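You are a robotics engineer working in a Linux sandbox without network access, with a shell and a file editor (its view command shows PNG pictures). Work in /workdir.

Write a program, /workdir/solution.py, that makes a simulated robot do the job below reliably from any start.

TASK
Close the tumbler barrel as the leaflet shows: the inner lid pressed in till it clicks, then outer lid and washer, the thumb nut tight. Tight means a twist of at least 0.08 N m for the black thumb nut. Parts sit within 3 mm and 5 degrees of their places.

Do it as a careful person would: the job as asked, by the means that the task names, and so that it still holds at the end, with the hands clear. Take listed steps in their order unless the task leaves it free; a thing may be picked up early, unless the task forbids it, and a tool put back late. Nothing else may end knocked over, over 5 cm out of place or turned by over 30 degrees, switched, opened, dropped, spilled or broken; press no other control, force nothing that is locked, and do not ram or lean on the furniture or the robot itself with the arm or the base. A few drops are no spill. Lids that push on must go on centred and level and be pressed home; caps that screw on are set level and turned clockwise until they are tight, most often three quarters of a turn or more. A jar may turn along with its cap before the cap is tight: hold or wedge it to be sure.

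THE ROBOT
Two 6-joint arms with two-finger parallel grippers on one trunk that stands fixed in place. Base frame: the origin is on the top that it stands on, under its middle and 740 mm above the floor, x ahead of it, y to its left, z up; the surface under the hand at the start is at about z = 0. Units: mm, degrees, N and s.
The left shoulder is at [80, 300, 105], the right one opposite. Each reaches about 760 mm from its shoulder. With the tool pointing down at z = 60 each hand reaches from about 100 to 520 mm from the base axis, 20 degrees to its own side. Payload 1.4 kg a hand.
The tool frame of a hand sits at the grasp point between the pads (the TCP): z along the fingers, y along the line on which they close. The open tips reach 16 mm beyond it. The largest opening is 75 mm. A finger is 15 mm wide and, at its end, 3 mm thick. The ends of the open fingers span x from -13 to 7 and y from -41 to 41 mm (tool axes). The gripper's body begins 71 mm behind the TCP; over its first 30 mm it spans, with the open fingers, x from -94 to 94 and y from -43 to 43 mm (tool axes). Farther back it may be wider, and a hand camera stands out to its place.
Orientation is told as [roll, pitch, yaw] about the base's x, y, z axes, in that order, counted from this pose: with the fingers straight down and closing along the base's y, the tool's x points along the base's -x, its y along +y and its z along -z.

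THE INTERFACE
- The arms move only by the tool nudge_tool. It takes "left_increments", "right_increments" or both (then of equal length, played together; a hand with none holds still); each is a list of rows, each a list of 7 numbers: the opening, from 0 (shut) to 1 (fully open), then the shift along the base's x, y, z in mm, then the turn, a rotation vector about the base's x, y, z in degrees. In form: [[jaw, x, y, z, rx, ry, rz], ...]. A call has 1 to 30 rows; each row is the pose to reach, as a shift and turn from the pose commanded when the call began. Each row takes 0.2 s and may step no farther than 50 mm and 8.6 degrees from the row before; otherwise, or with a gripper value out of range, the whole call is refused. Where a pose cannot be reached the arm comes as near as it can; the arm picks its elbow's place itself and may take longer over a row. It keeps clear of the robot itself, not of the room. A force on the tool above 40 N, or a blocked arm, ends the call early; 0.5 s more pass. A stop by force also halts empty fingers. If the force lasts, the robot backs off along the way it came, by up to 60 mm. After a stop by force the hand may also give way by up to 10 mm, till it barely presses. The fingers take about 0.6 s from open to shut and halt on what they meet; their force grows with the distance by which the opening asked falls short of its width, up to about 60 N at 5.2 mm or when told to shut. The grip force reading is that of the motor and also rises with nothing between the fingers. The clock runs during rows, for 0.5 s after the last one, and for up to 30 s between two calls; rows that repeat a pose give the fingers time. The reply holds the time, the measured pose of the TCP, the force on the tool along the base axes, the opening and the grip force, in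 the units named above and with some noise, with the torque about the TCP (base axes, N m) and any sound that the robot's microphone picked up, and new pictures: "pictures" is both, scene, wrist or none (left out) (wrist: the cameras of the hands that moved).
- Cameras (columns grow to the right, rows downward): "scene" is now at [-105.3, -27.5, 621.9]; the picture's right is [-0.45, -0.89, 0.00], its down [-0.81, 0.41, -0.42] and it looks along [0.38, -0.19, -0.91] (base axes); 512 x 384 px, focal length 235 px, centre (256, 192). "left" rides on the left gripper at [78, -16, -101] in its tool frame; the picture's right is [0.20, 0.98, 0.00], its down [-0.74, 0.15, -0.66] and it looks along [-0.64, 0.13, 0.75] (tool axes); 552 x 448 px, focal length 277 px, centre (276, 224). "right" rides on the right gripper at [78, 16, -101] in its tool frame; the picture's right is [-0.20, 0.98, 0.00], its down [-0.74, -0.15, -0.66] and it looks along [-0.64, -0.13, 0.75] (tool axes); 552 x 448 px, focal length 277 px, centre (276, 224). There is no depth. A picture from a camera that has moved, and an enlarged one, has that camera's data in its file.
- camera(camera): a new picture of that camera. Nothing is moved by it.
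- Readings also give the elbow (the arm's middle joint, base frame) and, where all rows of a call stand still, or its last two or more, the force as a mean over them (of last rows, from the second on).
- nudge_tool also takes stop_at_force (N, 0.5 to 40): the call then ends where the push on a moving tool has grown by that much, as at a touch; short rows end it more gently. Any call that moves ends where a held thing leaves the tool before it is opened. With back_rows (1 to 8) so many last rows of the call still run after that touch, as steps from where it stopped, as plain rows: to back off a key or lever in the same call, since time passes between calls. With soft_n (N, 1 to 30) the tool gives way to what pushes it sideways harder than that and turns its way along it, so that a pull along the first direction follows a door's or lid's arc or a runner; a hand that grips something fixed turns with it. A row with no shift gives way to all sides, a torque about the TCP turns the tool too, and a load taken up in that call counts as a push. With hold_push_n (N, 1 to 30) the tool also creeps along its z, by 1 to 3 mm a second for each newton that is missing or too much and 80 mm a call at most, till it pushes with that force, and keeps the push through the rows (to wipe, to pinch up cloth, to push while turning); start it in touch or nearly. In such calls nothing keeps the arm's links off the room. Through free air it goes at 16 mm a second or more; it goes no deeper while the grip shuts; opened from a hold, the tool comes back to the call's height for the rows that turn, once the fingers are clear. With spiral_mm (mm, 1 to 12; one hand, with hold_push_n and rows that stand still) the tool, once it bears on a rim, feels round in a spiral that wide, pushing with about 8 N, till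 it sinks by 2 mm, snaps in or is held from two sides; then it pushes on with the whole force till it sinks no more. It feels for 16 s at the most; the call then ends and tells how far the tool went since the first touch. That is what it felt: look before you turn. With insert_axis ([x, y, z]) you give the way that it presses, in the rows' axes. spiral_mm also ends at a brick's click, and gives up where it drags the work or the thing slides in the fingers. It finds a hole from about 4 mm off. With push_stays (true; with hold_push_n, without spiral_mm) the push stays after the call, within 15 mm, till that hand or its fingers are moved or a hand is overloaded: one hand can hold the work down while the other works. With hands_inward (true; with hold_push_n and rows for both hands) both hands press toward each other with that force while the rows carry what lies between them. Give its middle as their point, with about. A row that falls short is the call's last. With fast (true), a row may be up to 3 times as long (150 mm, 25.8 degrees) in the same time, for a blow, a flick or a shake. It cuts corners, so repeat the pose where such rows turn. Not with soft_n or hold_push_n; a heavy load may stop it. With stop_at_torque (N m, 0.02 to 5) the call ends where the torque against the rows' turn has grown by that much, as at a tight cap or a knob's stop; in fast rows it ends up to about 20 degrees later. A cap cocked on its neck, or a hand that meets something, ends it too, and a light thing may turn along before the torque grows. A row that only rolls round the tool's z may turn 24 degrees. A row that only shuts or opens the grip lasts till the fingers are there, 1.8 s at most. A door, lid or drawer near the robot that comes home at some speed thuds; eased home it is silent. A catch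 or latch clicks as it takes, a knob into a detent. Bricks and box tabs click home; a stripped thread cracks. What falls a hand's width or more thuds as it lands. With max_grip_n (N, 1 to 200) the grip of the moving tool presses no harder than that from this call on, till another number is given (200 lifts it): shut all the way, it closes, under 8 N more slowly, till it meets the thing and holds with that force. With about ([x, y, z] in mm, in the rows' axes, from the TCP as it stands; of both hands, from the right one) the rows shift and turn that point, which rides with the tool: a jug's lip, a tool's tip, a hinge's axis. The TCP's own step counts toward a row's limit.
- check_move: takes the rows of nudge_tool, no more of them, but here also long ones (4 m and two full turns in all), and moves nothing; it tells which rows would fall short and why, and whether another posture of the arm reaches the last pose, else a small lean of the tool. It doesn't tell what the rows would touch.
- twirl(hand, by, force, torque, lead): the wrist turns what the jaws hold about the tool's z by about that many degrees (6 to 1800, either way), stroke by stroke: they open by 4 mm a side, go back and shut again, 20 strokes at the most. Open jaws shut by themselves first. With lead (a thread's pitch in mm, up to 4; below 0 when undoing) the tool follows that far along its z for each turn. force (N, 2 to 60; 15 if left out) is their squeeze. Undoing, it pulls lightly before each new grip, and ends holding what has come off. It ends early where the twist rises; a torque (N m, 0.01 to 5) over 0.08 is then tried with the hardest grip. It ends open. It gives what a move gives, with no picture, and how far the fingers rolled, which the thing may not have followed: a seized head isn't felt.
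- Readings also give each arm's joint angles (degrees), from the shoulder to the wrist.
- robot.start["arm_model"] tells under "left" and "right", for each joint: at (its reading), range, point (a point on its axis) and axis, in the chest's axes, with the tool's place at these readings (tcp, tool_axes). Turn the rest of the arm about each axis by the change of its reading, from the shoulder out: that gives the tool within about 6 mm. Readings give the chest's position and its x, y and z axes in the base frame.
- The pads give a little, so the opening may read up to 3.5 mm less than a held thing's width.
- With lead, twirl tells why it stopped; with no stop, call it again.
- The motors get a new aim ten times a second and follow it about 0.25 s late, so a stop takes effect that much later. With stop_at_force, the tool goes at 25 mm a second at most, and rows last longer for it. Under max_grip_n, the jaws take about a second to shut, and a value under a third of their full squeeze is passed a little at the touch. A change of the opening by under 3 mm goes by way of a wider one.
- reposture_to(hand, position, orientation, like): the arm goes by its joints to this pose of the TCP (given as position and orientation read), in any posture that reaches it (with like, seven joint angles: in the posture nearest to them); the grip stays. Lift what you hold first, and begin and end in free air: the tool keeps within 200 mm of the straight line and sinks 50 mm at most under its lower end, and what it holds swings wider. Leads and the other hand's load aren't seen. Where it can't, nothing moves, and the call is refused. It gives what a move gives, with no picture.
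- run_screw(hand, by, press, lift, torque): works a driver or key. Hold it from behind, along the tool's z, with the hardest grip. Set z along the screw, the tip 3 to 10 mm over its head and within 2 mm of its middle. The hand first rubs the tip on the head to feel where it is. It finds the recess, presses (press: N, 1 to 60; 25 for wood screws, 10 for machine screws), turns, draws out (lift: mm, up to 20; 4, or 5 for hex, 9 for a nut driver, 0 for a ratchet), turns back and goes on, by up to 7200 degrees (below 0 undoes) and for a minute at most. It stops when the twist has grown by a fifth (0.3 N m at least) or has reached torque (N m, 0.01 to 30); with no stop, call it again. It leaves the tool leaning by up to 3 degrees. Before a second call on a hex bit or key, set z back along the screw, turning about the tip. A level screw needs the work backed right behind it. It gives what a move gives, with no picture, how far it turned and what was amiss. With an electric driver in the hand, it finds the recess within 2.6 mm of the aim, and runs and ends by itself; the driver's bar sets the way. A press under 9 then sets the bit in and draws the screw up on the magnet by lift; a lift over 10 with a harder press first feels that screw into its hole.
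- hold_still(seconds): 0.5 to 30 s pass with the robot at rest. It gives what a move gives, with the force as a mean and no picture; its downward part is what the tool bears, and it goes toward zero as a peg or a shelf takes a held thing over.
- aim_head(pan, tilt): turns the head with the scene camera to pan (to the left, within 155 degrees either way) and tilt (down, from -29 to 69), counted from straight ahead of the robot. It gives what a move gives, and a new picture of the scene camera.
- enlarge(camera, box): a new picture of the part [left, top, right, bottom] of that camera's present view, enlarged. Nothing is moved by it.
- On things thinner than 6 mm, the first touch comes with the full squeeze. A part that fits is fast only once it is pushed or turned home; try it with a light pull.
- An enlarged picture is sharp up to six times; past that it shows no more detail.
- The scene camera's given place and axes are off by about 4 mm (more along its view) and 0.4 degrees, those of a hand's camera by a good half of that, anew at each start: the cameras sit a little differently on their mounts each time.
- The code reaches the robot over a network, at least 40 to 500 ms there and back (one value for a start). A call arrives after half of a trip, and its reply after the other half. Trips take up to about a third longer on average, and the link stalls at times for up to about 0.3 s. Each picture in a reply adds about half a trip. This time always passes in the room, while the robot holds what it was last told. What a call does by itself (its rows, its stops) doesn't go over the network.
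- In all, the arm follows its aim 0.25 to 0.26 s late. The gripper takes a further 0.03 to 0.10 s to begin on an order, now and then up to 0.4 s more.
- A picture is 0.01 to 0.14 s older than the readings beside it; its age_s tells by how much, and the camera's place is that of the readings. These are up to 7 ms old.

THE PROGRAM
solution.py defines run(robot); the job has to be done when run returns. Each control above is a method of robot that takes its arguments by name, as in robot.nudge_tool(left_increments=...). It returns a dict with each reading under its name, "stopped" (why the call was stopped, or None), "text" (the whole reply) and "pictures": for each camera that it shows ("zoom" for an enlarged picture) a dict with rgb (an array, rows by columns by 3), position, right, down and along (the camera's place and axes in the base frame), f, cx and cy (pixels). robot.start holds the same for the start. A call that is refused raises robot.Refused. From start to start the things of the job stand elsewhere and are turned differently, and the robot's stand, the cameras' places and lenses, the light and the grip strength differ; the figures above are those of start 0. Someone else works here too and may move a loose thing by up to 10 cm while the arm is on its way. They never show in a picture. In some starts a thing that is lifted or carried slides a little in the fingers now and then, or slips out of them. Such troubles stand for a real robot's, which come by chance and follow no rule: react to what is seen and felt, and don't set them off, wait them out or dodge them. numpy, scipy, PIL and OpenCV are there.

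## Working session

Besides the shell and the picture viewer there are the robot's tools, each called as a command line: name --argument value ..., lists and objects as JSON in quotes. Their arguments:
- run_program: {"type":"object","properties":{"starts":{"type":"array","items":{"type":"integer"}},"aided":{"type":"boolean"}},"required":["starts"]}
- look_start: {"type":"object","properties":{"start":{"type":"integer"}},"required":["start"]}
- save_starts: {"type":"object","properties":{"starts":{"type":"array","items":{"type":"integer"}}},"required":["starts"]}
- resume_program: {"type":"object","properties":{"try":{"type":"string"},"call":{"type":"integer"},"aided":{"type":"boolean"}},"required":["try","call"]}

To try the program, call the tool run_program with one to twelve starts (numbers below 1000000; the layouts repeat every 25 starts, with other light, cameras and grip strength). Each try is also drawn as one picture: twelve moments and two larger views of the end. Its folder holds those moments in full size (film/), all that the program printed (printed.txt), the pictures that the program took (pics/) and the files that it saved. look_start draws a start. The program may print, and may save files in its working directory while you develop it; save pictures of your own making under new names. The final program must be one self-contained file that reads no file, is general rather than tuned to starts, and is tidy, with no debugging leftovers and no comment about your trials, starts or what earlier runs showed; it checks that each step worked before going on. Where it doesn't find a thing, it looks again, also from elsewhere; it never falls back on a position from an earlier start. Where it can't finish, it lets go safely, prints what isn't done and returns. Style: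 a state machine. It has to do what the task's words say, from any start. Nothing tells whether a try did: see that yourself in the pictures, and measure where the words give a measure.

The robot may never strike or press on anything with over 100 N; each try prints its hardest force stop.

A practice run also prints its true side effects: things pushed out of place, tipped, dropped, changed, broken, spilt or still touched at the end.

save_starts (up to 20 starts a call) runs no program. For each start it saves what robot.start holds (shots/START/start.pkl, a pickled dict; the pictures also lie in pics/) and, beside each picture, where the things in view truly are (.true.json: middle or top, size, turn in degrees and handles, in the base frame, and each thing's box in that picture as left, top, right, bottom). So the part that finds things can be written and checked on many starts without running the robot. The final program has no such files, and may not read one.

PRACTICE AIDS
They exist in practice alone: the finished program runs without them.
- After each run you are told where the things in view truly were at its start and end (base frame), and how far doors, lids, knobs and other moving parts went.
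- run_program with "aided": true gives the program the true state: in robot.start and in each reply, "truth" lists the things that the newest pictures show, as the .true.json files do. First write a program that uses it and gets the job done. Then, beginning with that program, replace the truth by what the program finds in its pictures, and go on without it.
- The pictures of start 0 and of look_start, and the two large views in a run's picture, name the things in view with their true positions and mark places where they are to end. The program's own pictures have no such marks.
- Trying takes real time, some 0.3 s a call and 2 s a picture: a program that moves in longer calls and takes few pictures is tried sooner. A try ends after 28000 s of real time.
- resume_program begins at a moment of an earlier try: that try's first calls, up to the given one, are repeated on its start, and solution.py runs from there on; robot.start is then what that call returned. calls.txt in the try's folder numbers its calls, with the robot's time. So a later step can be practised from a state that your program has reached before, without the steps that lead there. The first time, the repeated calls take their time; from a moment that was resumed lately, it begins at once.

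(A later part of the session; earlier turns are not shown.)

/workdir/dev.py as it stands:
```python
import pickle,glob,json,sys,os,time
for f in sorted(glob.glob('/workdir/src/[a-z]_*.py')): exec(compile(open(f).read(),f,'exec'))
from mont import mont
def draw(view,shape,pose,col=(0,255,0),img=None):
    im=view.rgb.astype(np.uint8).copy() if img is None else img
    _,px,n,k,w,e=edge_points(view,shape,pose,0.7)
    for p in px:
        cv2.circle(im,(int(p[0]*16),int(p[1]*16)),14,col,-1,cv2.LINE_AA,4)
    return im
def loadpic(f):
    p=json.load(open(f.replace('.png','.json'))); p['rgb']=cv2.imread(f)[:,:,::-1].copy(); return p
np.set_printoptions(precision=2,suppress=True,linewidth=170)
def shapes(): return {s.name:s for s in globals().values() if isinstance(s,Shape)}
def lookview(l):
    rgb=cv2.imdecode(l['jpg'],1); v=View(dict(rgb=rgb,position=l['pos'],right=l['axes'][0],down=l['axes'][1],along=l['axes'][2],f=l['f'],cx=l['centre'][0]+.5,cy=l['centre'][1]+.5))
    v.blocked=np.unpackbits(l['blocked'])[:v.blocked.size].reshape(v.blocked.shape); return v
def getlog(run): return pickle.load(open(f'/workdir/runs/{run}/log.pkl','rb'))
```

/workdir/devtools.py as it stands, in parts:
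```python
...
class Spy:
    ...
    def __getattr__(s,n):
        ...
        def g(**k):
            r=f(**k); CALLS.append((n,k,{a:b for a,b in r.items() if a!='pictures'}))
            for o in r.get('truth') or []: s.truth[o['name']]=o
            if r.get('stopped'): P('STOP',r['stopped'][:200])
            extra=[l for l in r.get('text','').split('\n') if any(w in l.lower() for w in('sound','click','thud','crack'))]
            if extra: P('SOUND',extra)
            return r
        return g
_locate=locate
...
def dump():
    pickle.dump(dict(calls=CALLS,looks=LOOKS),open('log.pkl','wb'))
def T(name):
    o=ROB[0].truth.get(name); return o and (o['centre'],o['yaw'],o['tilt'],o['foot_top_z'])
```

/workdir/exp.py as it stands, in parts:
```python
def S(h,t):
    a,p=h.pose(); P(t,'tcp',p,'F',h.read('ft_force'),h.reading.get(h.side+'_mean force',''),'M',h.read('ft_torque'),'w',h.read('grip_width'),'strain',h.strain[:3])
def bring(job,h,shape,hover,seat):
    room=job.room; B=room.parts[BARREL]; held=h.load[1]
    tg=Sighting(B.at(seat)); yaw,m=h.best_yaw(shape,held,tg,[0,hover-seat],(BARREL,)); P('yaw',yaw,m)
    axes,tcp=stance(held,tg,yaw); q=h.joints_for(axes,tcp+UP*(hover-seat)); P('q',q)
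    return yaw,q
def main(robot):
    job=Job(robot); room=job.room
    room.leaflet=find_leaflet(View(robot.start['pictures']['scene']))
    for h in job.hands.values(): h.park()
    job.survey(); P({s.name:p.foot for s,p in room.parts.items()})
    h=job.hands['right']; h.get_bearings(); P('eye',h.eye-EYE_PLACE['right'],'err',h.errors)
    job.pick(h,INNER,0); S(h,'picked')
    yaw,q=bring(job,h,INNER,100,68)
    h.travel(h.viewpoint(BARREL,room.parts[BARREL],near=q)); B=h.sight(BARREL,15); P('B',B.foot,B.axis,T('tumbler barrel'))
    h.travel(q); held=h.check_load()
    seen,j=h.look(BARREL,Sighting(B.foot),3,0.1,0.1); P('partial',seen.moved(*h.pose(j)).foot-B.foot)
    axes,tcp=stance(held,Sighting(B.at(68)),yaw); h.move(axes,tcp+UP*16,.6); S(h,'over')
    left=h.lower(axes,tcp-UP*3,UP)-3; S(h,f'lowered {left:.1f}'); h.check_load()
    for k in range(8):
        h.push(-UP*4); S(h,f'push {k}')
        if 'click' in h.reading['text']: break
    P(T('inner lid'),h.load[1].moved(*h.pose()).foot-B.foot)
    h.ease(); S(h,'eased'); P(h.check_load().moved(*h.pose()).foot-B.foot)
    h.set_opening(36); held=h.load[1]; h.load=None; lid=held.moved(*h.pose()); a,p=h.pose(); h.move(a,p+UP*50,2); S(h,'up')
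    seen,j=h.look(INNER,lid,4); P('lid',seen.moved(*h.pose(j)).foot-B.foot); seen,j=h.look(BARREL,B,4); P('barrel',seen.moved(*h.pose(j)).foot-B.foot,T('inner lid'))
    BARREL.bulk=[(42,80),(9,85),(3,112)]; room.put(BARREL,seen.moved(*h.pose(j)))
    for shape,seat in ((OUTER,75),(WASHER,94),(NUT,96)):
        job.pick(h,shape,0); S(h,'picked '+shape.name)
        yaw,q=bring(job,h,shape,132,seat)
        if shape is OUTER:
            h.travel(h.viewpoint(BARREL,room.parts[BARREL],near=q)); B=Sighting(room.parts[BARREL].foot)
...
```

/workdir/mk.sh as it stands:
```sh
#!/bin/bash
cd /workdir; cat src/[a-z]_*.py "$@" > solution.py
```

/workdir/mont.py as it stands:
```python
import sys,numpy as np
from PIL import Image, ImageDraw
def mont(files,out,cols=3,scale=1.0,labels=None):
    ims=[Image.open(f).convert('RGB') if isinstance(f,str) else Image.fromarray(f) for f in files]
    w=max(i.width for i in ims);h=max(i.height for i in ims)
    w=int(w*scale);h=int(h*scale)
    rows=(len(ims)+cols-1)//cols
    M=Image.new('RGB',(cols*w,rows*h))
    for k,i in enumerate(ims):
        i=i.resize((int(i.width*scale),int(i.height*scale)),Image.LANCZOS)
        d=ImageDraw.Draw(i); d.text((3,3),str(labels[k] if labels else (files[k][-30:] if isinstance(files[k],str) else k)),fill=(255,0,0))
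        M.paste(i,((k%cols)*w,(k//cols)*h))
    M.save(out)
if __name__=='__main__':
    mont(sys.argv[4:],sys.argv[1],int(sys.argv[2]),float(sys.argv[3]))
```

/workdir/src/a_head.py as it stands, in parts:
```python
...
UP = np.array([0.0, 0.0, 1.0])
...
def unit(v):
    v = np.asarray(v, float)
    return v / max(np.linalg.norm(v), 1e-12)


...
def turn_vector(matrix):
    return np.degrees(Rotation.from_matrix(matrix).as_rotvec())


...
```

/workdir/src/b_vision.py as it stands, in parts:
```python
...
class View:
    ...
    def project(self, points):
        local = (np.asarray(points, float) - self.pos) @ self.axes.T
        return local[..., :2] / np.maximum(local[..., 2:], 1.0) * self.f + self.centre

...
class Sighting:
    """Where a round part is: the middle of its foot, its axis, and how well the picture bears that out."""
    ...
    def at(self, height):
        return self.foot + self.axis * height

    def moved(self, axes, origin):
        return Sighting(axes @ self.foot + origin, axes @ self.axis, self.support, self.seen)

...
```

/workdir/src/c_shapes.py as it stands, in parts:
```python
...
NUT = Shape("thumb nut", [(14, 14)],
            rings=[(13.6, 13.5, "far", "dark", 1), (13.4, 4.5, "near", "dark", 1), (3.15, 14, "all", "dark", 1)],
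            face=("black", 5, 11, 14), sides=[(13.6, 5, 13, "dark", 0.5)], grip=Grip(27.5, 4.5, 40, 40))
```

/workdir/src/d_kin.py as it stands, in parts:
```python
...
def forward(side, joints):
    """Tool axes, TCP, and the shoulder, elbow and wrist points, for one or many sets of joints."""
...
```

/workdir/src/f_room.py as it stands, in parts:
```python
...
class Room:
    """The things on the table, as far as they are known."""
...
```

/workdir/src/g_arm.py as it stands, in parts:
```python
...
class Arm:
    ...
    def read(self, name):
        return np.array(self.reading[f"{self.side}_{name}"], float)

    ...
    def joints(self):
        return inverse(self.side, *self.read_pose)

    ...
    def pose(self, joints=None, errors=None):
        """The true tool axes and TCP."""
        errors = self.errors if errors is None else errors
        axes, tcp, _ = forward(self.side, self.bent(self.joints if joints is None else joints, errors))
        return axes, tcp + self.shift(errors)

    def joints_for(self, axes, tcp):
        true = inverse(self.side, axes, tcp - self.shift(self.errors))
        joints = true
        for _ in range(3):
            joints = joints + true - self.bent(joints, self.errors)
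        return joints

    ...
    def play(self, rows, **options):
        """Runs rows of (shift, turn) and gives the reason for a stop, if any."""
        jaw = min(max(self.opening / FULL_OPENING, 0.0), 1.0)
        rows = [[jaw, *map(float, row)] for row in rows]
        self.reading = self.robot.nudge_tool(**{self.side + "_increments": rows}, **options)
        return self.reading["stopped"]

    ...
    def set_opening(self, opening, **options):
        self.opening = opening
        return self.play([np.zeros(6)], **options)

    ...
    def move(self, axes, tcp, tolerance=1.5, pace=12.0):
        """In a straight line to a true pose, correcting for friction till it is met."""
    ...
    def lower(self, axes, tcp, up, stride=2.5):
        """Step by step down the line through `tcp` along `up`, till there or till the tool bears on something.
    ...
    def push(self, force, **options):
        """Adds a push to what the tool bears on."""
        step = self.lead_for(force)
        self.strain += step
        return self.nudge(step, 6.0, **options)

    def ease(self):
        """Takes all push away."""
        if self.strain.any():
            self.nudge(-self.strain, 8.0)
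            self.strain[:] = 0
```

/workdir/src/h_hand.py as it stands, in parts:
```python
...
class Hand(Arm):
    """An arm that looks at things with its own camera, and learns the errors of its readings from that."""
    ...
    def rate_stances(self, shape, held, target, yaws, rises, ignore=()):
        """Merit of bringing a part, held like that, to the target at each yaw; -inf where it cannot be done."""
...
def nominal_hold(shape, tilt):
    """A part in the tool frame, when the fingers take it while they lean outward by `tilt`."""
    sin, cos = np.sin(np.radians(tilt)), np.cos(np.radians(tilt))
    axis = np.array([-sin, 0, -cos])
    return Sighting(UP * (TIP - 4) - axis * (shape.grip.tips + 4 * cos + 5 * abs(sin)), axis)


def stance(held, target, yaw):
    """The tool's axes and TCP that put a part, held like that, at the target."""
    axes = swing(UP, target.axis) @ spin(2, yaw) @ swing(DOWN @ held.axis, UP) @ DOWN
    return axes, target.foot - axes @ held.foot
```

View /workdir/v/a.png

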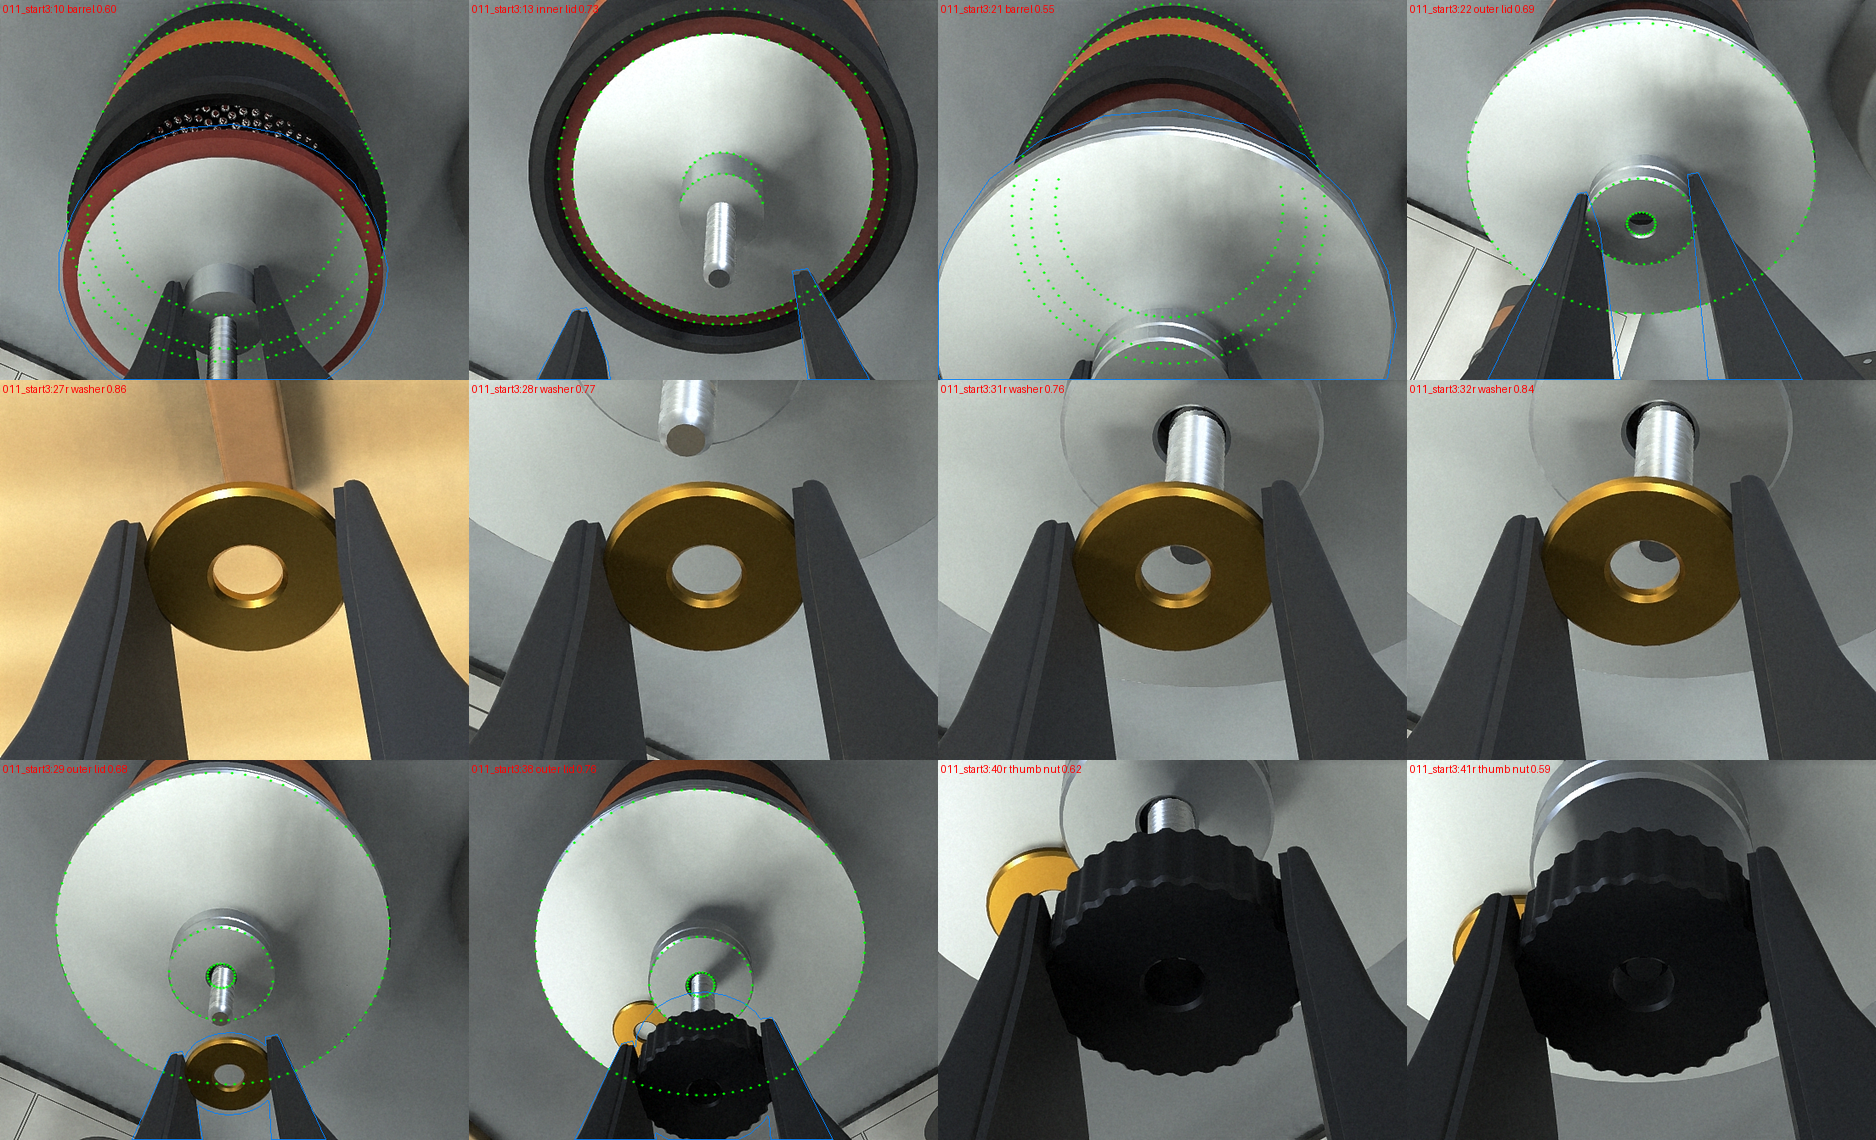

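```bash
cd /workdir && cat > unw.py <<'EOF'
# unwrap: plane z0, radius range
exec(open('dev.py').read())
def unwrap(v,pose,z0,r0,r1,ppm=40,W=720,gamma=1):
    e=v.pos-pose.foot; u=unit(e-pose.axis*(e@pose.axis)); w=np.cross(pose.axis,u)
    a=np.linspace(-np.pi/2,1.5*np.pi,W); r=np.arange(r1,r0,-1/ppm)
    P=pose.at(z0)+r[:,None,None]*(np.cos(a)[:,None]*u+np.sin(a)[:,None]*w)[None]
    px=v.project(P).astype(np.float32); im=cv2.remap(v.rgb,px,None,cv2.INTER_CUBIC)
    im=(np.clip(im/255,0,1)**gamma*255).astype(np.uint8)
    for k in range(int(np.ceil(r0)),int(r1)+1):
        y=int((r1-k)*ppm); im[max(y-1,0):y,::12]=(255,0,0); cv2.putText(im,str(k),(2,y-2),0,.4,(255,0,0))
    return im
if __name__=='__main__':
    L=getlog('011_start3')['looks']; ims=[]
    for k,z,r0,r1,g in [(22,8.4,43,51,1),(16,8.4,43,51,1),(28,2,7,12,.7),(28,2,1,6,.7),(23,19,11,21,1),(22,19,1,6,1),(14,80,34,44,.5),(13,6,31,39,.8),(6,6,31,41,.8)]:
        l=L[k]; v=lookview(l); ims.append(unwrap(v,Sighting(*l['fit'][:2]),z,r0,r1,int(330/(r1-r0)),620,g))
    mont(ims,'v/a.png',3,1)
EOF
python3 unw.py
```

```text
(no output)
```

View /workdir/v/a.png

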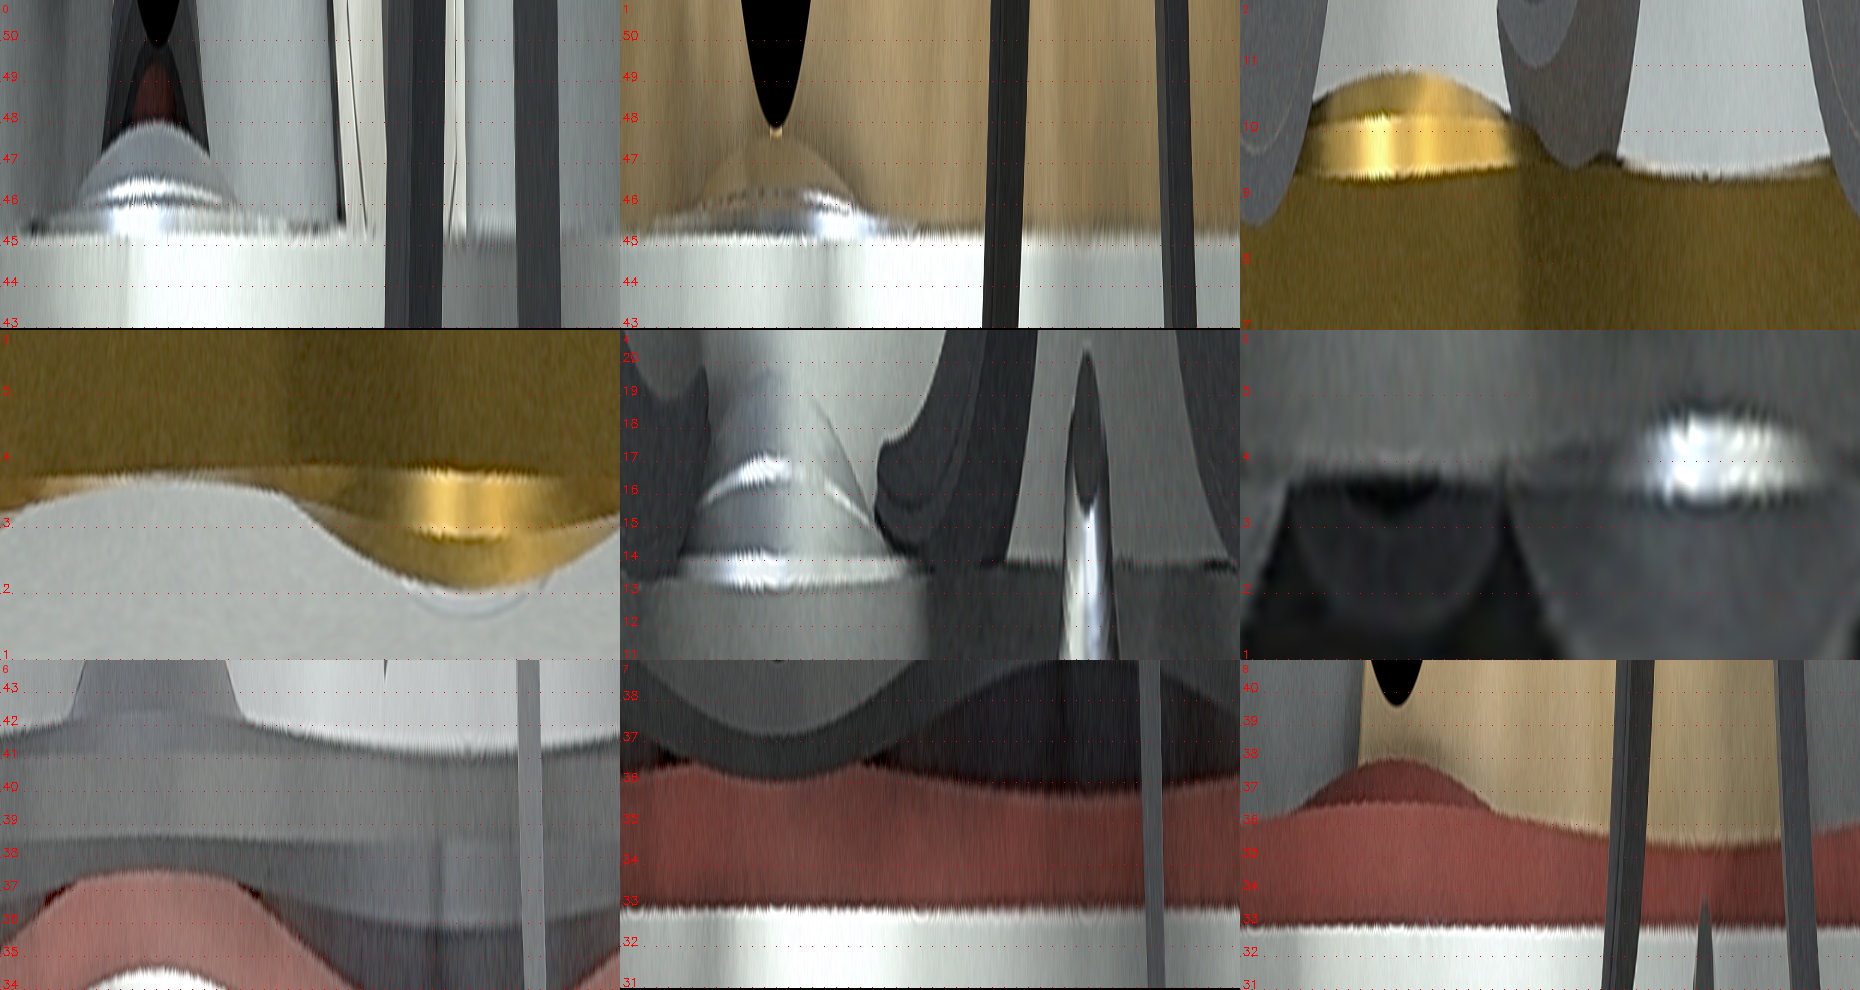

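```bash
cd /workdir && python3 - <<'EOF'
s=open('devtools.py').read()
s=s.replace('''            extra=[l for l in r.get('text','').split('\\n') if any(w in l.lower() for w in('sound','click','thud','crack'))]
            if extra: P('SOUND',extra)
''','''            if r.get('heard'): P('HEARD',r['heard'])
''')
open('devtools.py','w').write(s)
import pickle,numpy as np
st=pickle.load(open('runs/011_start3/state.pkl','rb'))
st={k:(np.array(v).tolist() if k!='held' else [x.tolist() for x in v]) for k,v in st.items()}
open('exp.py','w').write(f'ST={st!r}\n'+'''
def S(h,t):
    a,p=h.pose(); P(t,'tcp',p,f'roll {h.joints[5]:.0f}','F',h.reading.get(h.side+'_mean force',h.read('ft_force')),'M',h.read('ft_torque'),'w',h.read('grip_width'))
def main(robot):
    room=Room(); room.leaflet=np.array(ST['leaflet'])
    st=dict(robot.start); pic=robot.camera(camera='right')['pictures']; robot.start=dict(st,pictures=pic)
    h=Hand(robot,'right',room); h.errors=np.array(ST['errors']); h.eye=np.array(ST['eye']); h.first_joints=np.array(ST['first']); h.strain=np.array(ST['strain']); h.opening=0
    held=nominal_hold(NUT,0); held.foot=np.array(ST['held'][0]); tg=held.moved(*h.pose()); tg=Sighting(tg.foot)
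    yaws=np.arange(-180,180,7.); m=h.rate_stances(NUT,held,tg,yaws,[0]); P([int(y) for y in yaws[np.isfinite(m)]])
    ok=yaws[np.isfinite(m)]; yaw=12
    def arc(y0,y1,**k):
        ys=np.linspace(y0,y1,int(abs(y1-y0)/7.5)+2)[1:]; a,p,_=forward('right',h.joints_for(*stance(held,tg,np.r_[y0,ys,y1,y1])))
        return h.play([np.r_[p[i]-p[0],turn_vector(a[i]@a[0].T)] for i in range(1,len(p))],**k)
    def TT():
        robot.camera(camera='right'); r=robot.hold_still(seconds=.5); P('   ',T('black thumb nut'),T('tumbler barrel')[:2],T('inner lid')[1],T('outer lid')[1])
    for y in (-15,-35): arc(yaw,y); yaw=y; S(h,'turn')
    TT()
    for stroke in range(5):
        h.ease(); h.set_opening(38); S(h,'open')
        tg=Sighting([*tg.foot[:2],held.moved(*h.pose()).foot[2]])
        arc(yaw,120); yaw=120; h.move(*stance(held,tg,yaw),.7); S(h,'back'); h.set_opening(0,max_grip_n=30); S(h,'grip')
        h.push(-UP*(3 if stroke<2 else 8)); S(h,'push')
        for y in (70,20,-30):
            s=arc(yaw,y,stop_at_torque=0.25); yaw=y; S(h,'turn')
            if s: break
        TT()
        if s: break
def run(robot):
    try: main(Spy(robot))
    except Exception: P(traceback.format_exc()[-900:]); print('EXC')
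    dump()
''')
EOF
./mk.sh devtools.py exp.py
```

```text
(no output)
```

resume_program --try "011_start3" --call 180 --aided true

```text
start 3: the program ran to its end; ended at 322 s after 67 calls; force stops 0; side effects: barrel nut is still touched; picture: runs/012_start3/film.png
truly, at the start (base frame, mm): tumbler barrel middle [126.0, -47.0, 40.0], turned -113.0 degrees; outer lid middle [297.0, -297.0, 19.0], turned -64.0 degrees; brass washer middle [227.0, -254.0, 18.0], turned 123.0 degrees; inner lid middle [284.0, -166.0, 31.0], turned 135.0 degrees; black thumb nut middle [432.0, -414.0, 7.0], turned -79.0 degrees; lid board middle [300.0, -266.0, 9.0], turned -57.0 degrees; tumbler barrel leaflet middle [386.0, 11.0, 133.0], turned -51.0 degrees; purple display cloth middle [769.0, -435.0, 16.0], its own corners [[742.0, -444.0, 1.0], [823.0, -519.0, 1.0], [773.0, -512.0, 3.0], [800.0, -359.0, 1.0]], 31% lying open; yellow dusting cloth middle [654.0, -635.0, 21.0], its own corners [[682.0, -577.0, 1.0], [717.0, -674.0, 1.0], [644.0, -680.0, 1.0], [579.0, -561.0, 1.0]], 22% lying open
truly, at the end (base frame, mm): tumbler barrel middle [124.0, -50.0, 40.0], turned -120.0 degrees; outer lid middle [125.0, -51.0, 84.0], turned 13.0 degrees; inner lid middle [124.0, -51.0, 90.0], turned -179.0 degrees; black thumb nut middle [124.0, -51.0, 106.0], turned -115.0 degrees; tumbler barrel leaflet middle [386.0, 11.0, 133.0], turned -51.0 degrees; lid board middle [300.0, -266.0, 9.0], turned -57.0 degrees
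```

```bash
cd /workdir; cut -c1-220 $(ls -d runs/* | tail -1)/log.txt
```

```text
[1] [-180, -173, -166, -159, -40, -33, -26, -19, -12, -5, 2, 9, 16, 23, 30, 37, 44, 51, 58, 65, 72, 79, 86, 93, 100, 107, 114, 121, 128, 135, 142, 149, 156, 163, 170, 177]
[2] turn tcp [124.25 -44.76 124.4 ] roll -86 F [1.09, 3.56, 8.68] M [-0.63  0.09  0.  ] w 26.7
[3] turn tcp [124.14 -43.49 124.4 ] roll -106 F [2.04, 2.72, 7.92] M [-0.47  0.15 -0.01] w 26.7
[5]     ([126.0, -47.0, 109.0], -97.0, 1, [101.0, 116.0]) ([126.0, -46.0, 40.0], -114.0) -172.0 19.0
[7] open tcp [125.65 -43.24 124.08] roll -106 F [0.09, -0.57, 1.15] M [-0.01  0.14  0.  ] w 37.8
[12] back tcp [125.54 -46.02 123.64] roll 33 F [-0.6 -1.4  0.3] M [-0.02  0.01 -0.01] w 37.8
[13] grip tcp [125.95 -44.93 123.45] roll 32 F [-0.07, -2.05, -0.49] M [ 0.1  -0.04  0.04] w 26.0
[14] push tcp [125.57 -44.54 123.31] roll 32 F [0.4 3.  4.6] M [-0.07  0.06 -0.01] w 26.0
[15] turn tcp [124.15 -45.68 123.71] roll -10 F [0.63, -0.03, 3.38] M [-0.13  0.18  0.02] w 26.0
[16] turn tcp [122.75 -44.55 123.89] roll -54 F [1.99, 3.22, 4.58] M [0.03 0.22 0.06] w 26.0
[17] turn tcp [123.46 -43.59 124.11] roll -102 F [1.64, 1.46, 4.92] M [0.03 0.11 0.07] w 26.0
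[19]     ([124.0, -46.0, 109.0], 115.0, 1, [102.0, 117.0]) ([125.0, -47.0, 41.0], -117.0) -175.0 17.0
[21] open tcp [124.16 -42.13 123.4 ] roll -102 F [1.13, 1.45, 1.15] M [-0.04  0.02  0.01] w 38.1
[23] back tcp [124.97 -45.68 123.28] roll 33 F [0.4 2.2 0.7] M [-0.04  0.   -0.05] w 38.1
[24] grip tcp [125.   -46.03 123.63] roll 33 F [0.4, 4.51, 2.55] M [-0.16  0.05  0.01] w 26.4
[25] push tcp [125.07 -46.13 123.34] roll 33 F [-0.5  1.7  3.4] M [-0.28  0.1  -0.02] w 26.4
[26] turn tcp [124.48 -47.41 123.7 ] roll -9 F [0.81, 1.59, 3.9] M [-0.09  0.17  0.04] w 26.0
[27] turn tcp [123.24 -46.36 124.17] roll -53 F [1.68, 3.0, 4.83] M [-0.03  0.1   0.05] w 26.0
[28] turn tcp [123.39 -46.11 124.22] roll -102 F [2.77, 1.12, 4.35] M [0.09 0.07 0.03] w 26.0
[30]     ([124.0, -48.0, 109.0], -31.0, 1, [101.0, 116.0]) ([124.0, -49.0, 41.0], -120.0) -179.0 13.0
[32] open tcp [123.57 -45.72 124.35] roll -102 F [0.11, -0.78, -0.09] M [0.02 0.   0.01] w 38.1
[35] back tcp [125.56 -45.93 124.08] roll 33 F [0.6 0.6 2. ] M [-0.04  0.02 -0.03] w 38.1
[36] grip tcp [124.25 -47.5  124.28] roll 33 F [-0.27, -0.36, 0.33] M [ 0.1  -0.03 -0.02] w 26.4
[37] push tcp [124.03 -47.54 123.36] roll 33 F [-0.6 -0.3  5.6] M [ 0.06 -0.01 -0.05] w 26.4
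[38] turn tcp [124.6  -47.35 122.92] roll -9 F [0.69, 2.3, 7.74] M [-0.27  0.02 -0.01] w 26.4
[39] turn tcp [124.75 -47.64 123.01] roll -52 F [2.06, 1.67, 7.64] M [-0.1   0.14  0.03] w 26.4
[40] turn tcp [124.65 -48.92 123.  ] roll -101 F [2.66, 2.35, 10.04] M [-0.55  0.01  0.04] w 26.4
[42]     ([125.0, -51.0, 107.0], -178.0, 1, [100.0, 115.0]) ([124.0, -50.0, 40.0], -120.0) -179.0 13.0
[44] open tcp [125.   -47.45 123.41] roll -101 F [1.97, 1.74, 2.23] M [-0.13  0.    0.01] w 38.1
[47] back tcp [125.35 -46.21 123.94] roll 33 F [0.  1.3 0.4] M [0.   0.06 0.02] w 38.1
[48] grip tcp [124.53 -47.89 123.27] roll 33 F [0.08, 1.22, 1.19] M [ 0.07 -0.03 -0.03] w 26.7
[49] push tcp [124.03 -48.1  122.6 ] roll 33 F [-0.8 -1.2  5. ] M [ 0.03  0.04 -0.03] w 26.7
[50] turn tcp [124.21 -47.61 122.04] roll -9 F [1.37, 2.42, 7.49] M [-0.06  0.2   0.08] w 26.7
[51] turn tcp [124.31 -48.03 122.06] roll -52 F [2.42, 2.53, 8.06] M [-0.13 -0.01  0.07] w 26.7
[52] turn tcp [124.15 -48.63 121.97] roll -101 F [1.62, 0.65, 8.34] M [-0.6   0.02  0.03] w 26.7
[54]     ([124.0, -51.0, 107.0], 34.0, 1, [100.0, 114.0]) ([124.0, -50.0, 40.0], -120.0) -179.0 13.0
[56] open tcp [124.79 -46.08 122.04] roll -102 F [1.66, 1.58, 1.64] M [-0.04 -0.04  0.01] w 37.5
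[60] back tcp [125.73 -46.18 121.73] roll 33 F [ 0.1  0.6 -0.5] M [-0.02  0.02  0.01] w 37.5
[61] grip tcp [124.25 -47.48 121.68] roll 32 F [0.48, 0.25, -0.43] M [-0.02 -0.01  0.  ] w 27.0
[62] push tcp [123.86 -47.7  120.99] roll 32 F [-0.8  2.6  6.8] M [-0.08 -0.07 -0.06] w 27.0
[63] turn tcp [124.28 -47.8  120.43] roll -9 F [0.09, -0.25, 4.91] M [-0.12  0.09  0.04] w 27.0
[64] turn tcp [124.19 -47.96 120.39] roll -53 F [2.48, 3.1, 8.97] M [-0.21  0.03  0.03] w 27.0
[65] turn tcp [124.45 -48.47 120.43] roll -101 F [1.95, -0.1, 7.43] M [-0.43 -0.01  0.01] w 27.0
[67]     ([124.0, -51.0, 106.0], -115.0, 1, [99.0, 114.0]) ([124.0, -50.0, 40.0], -120.0) -179.0 13.0
```

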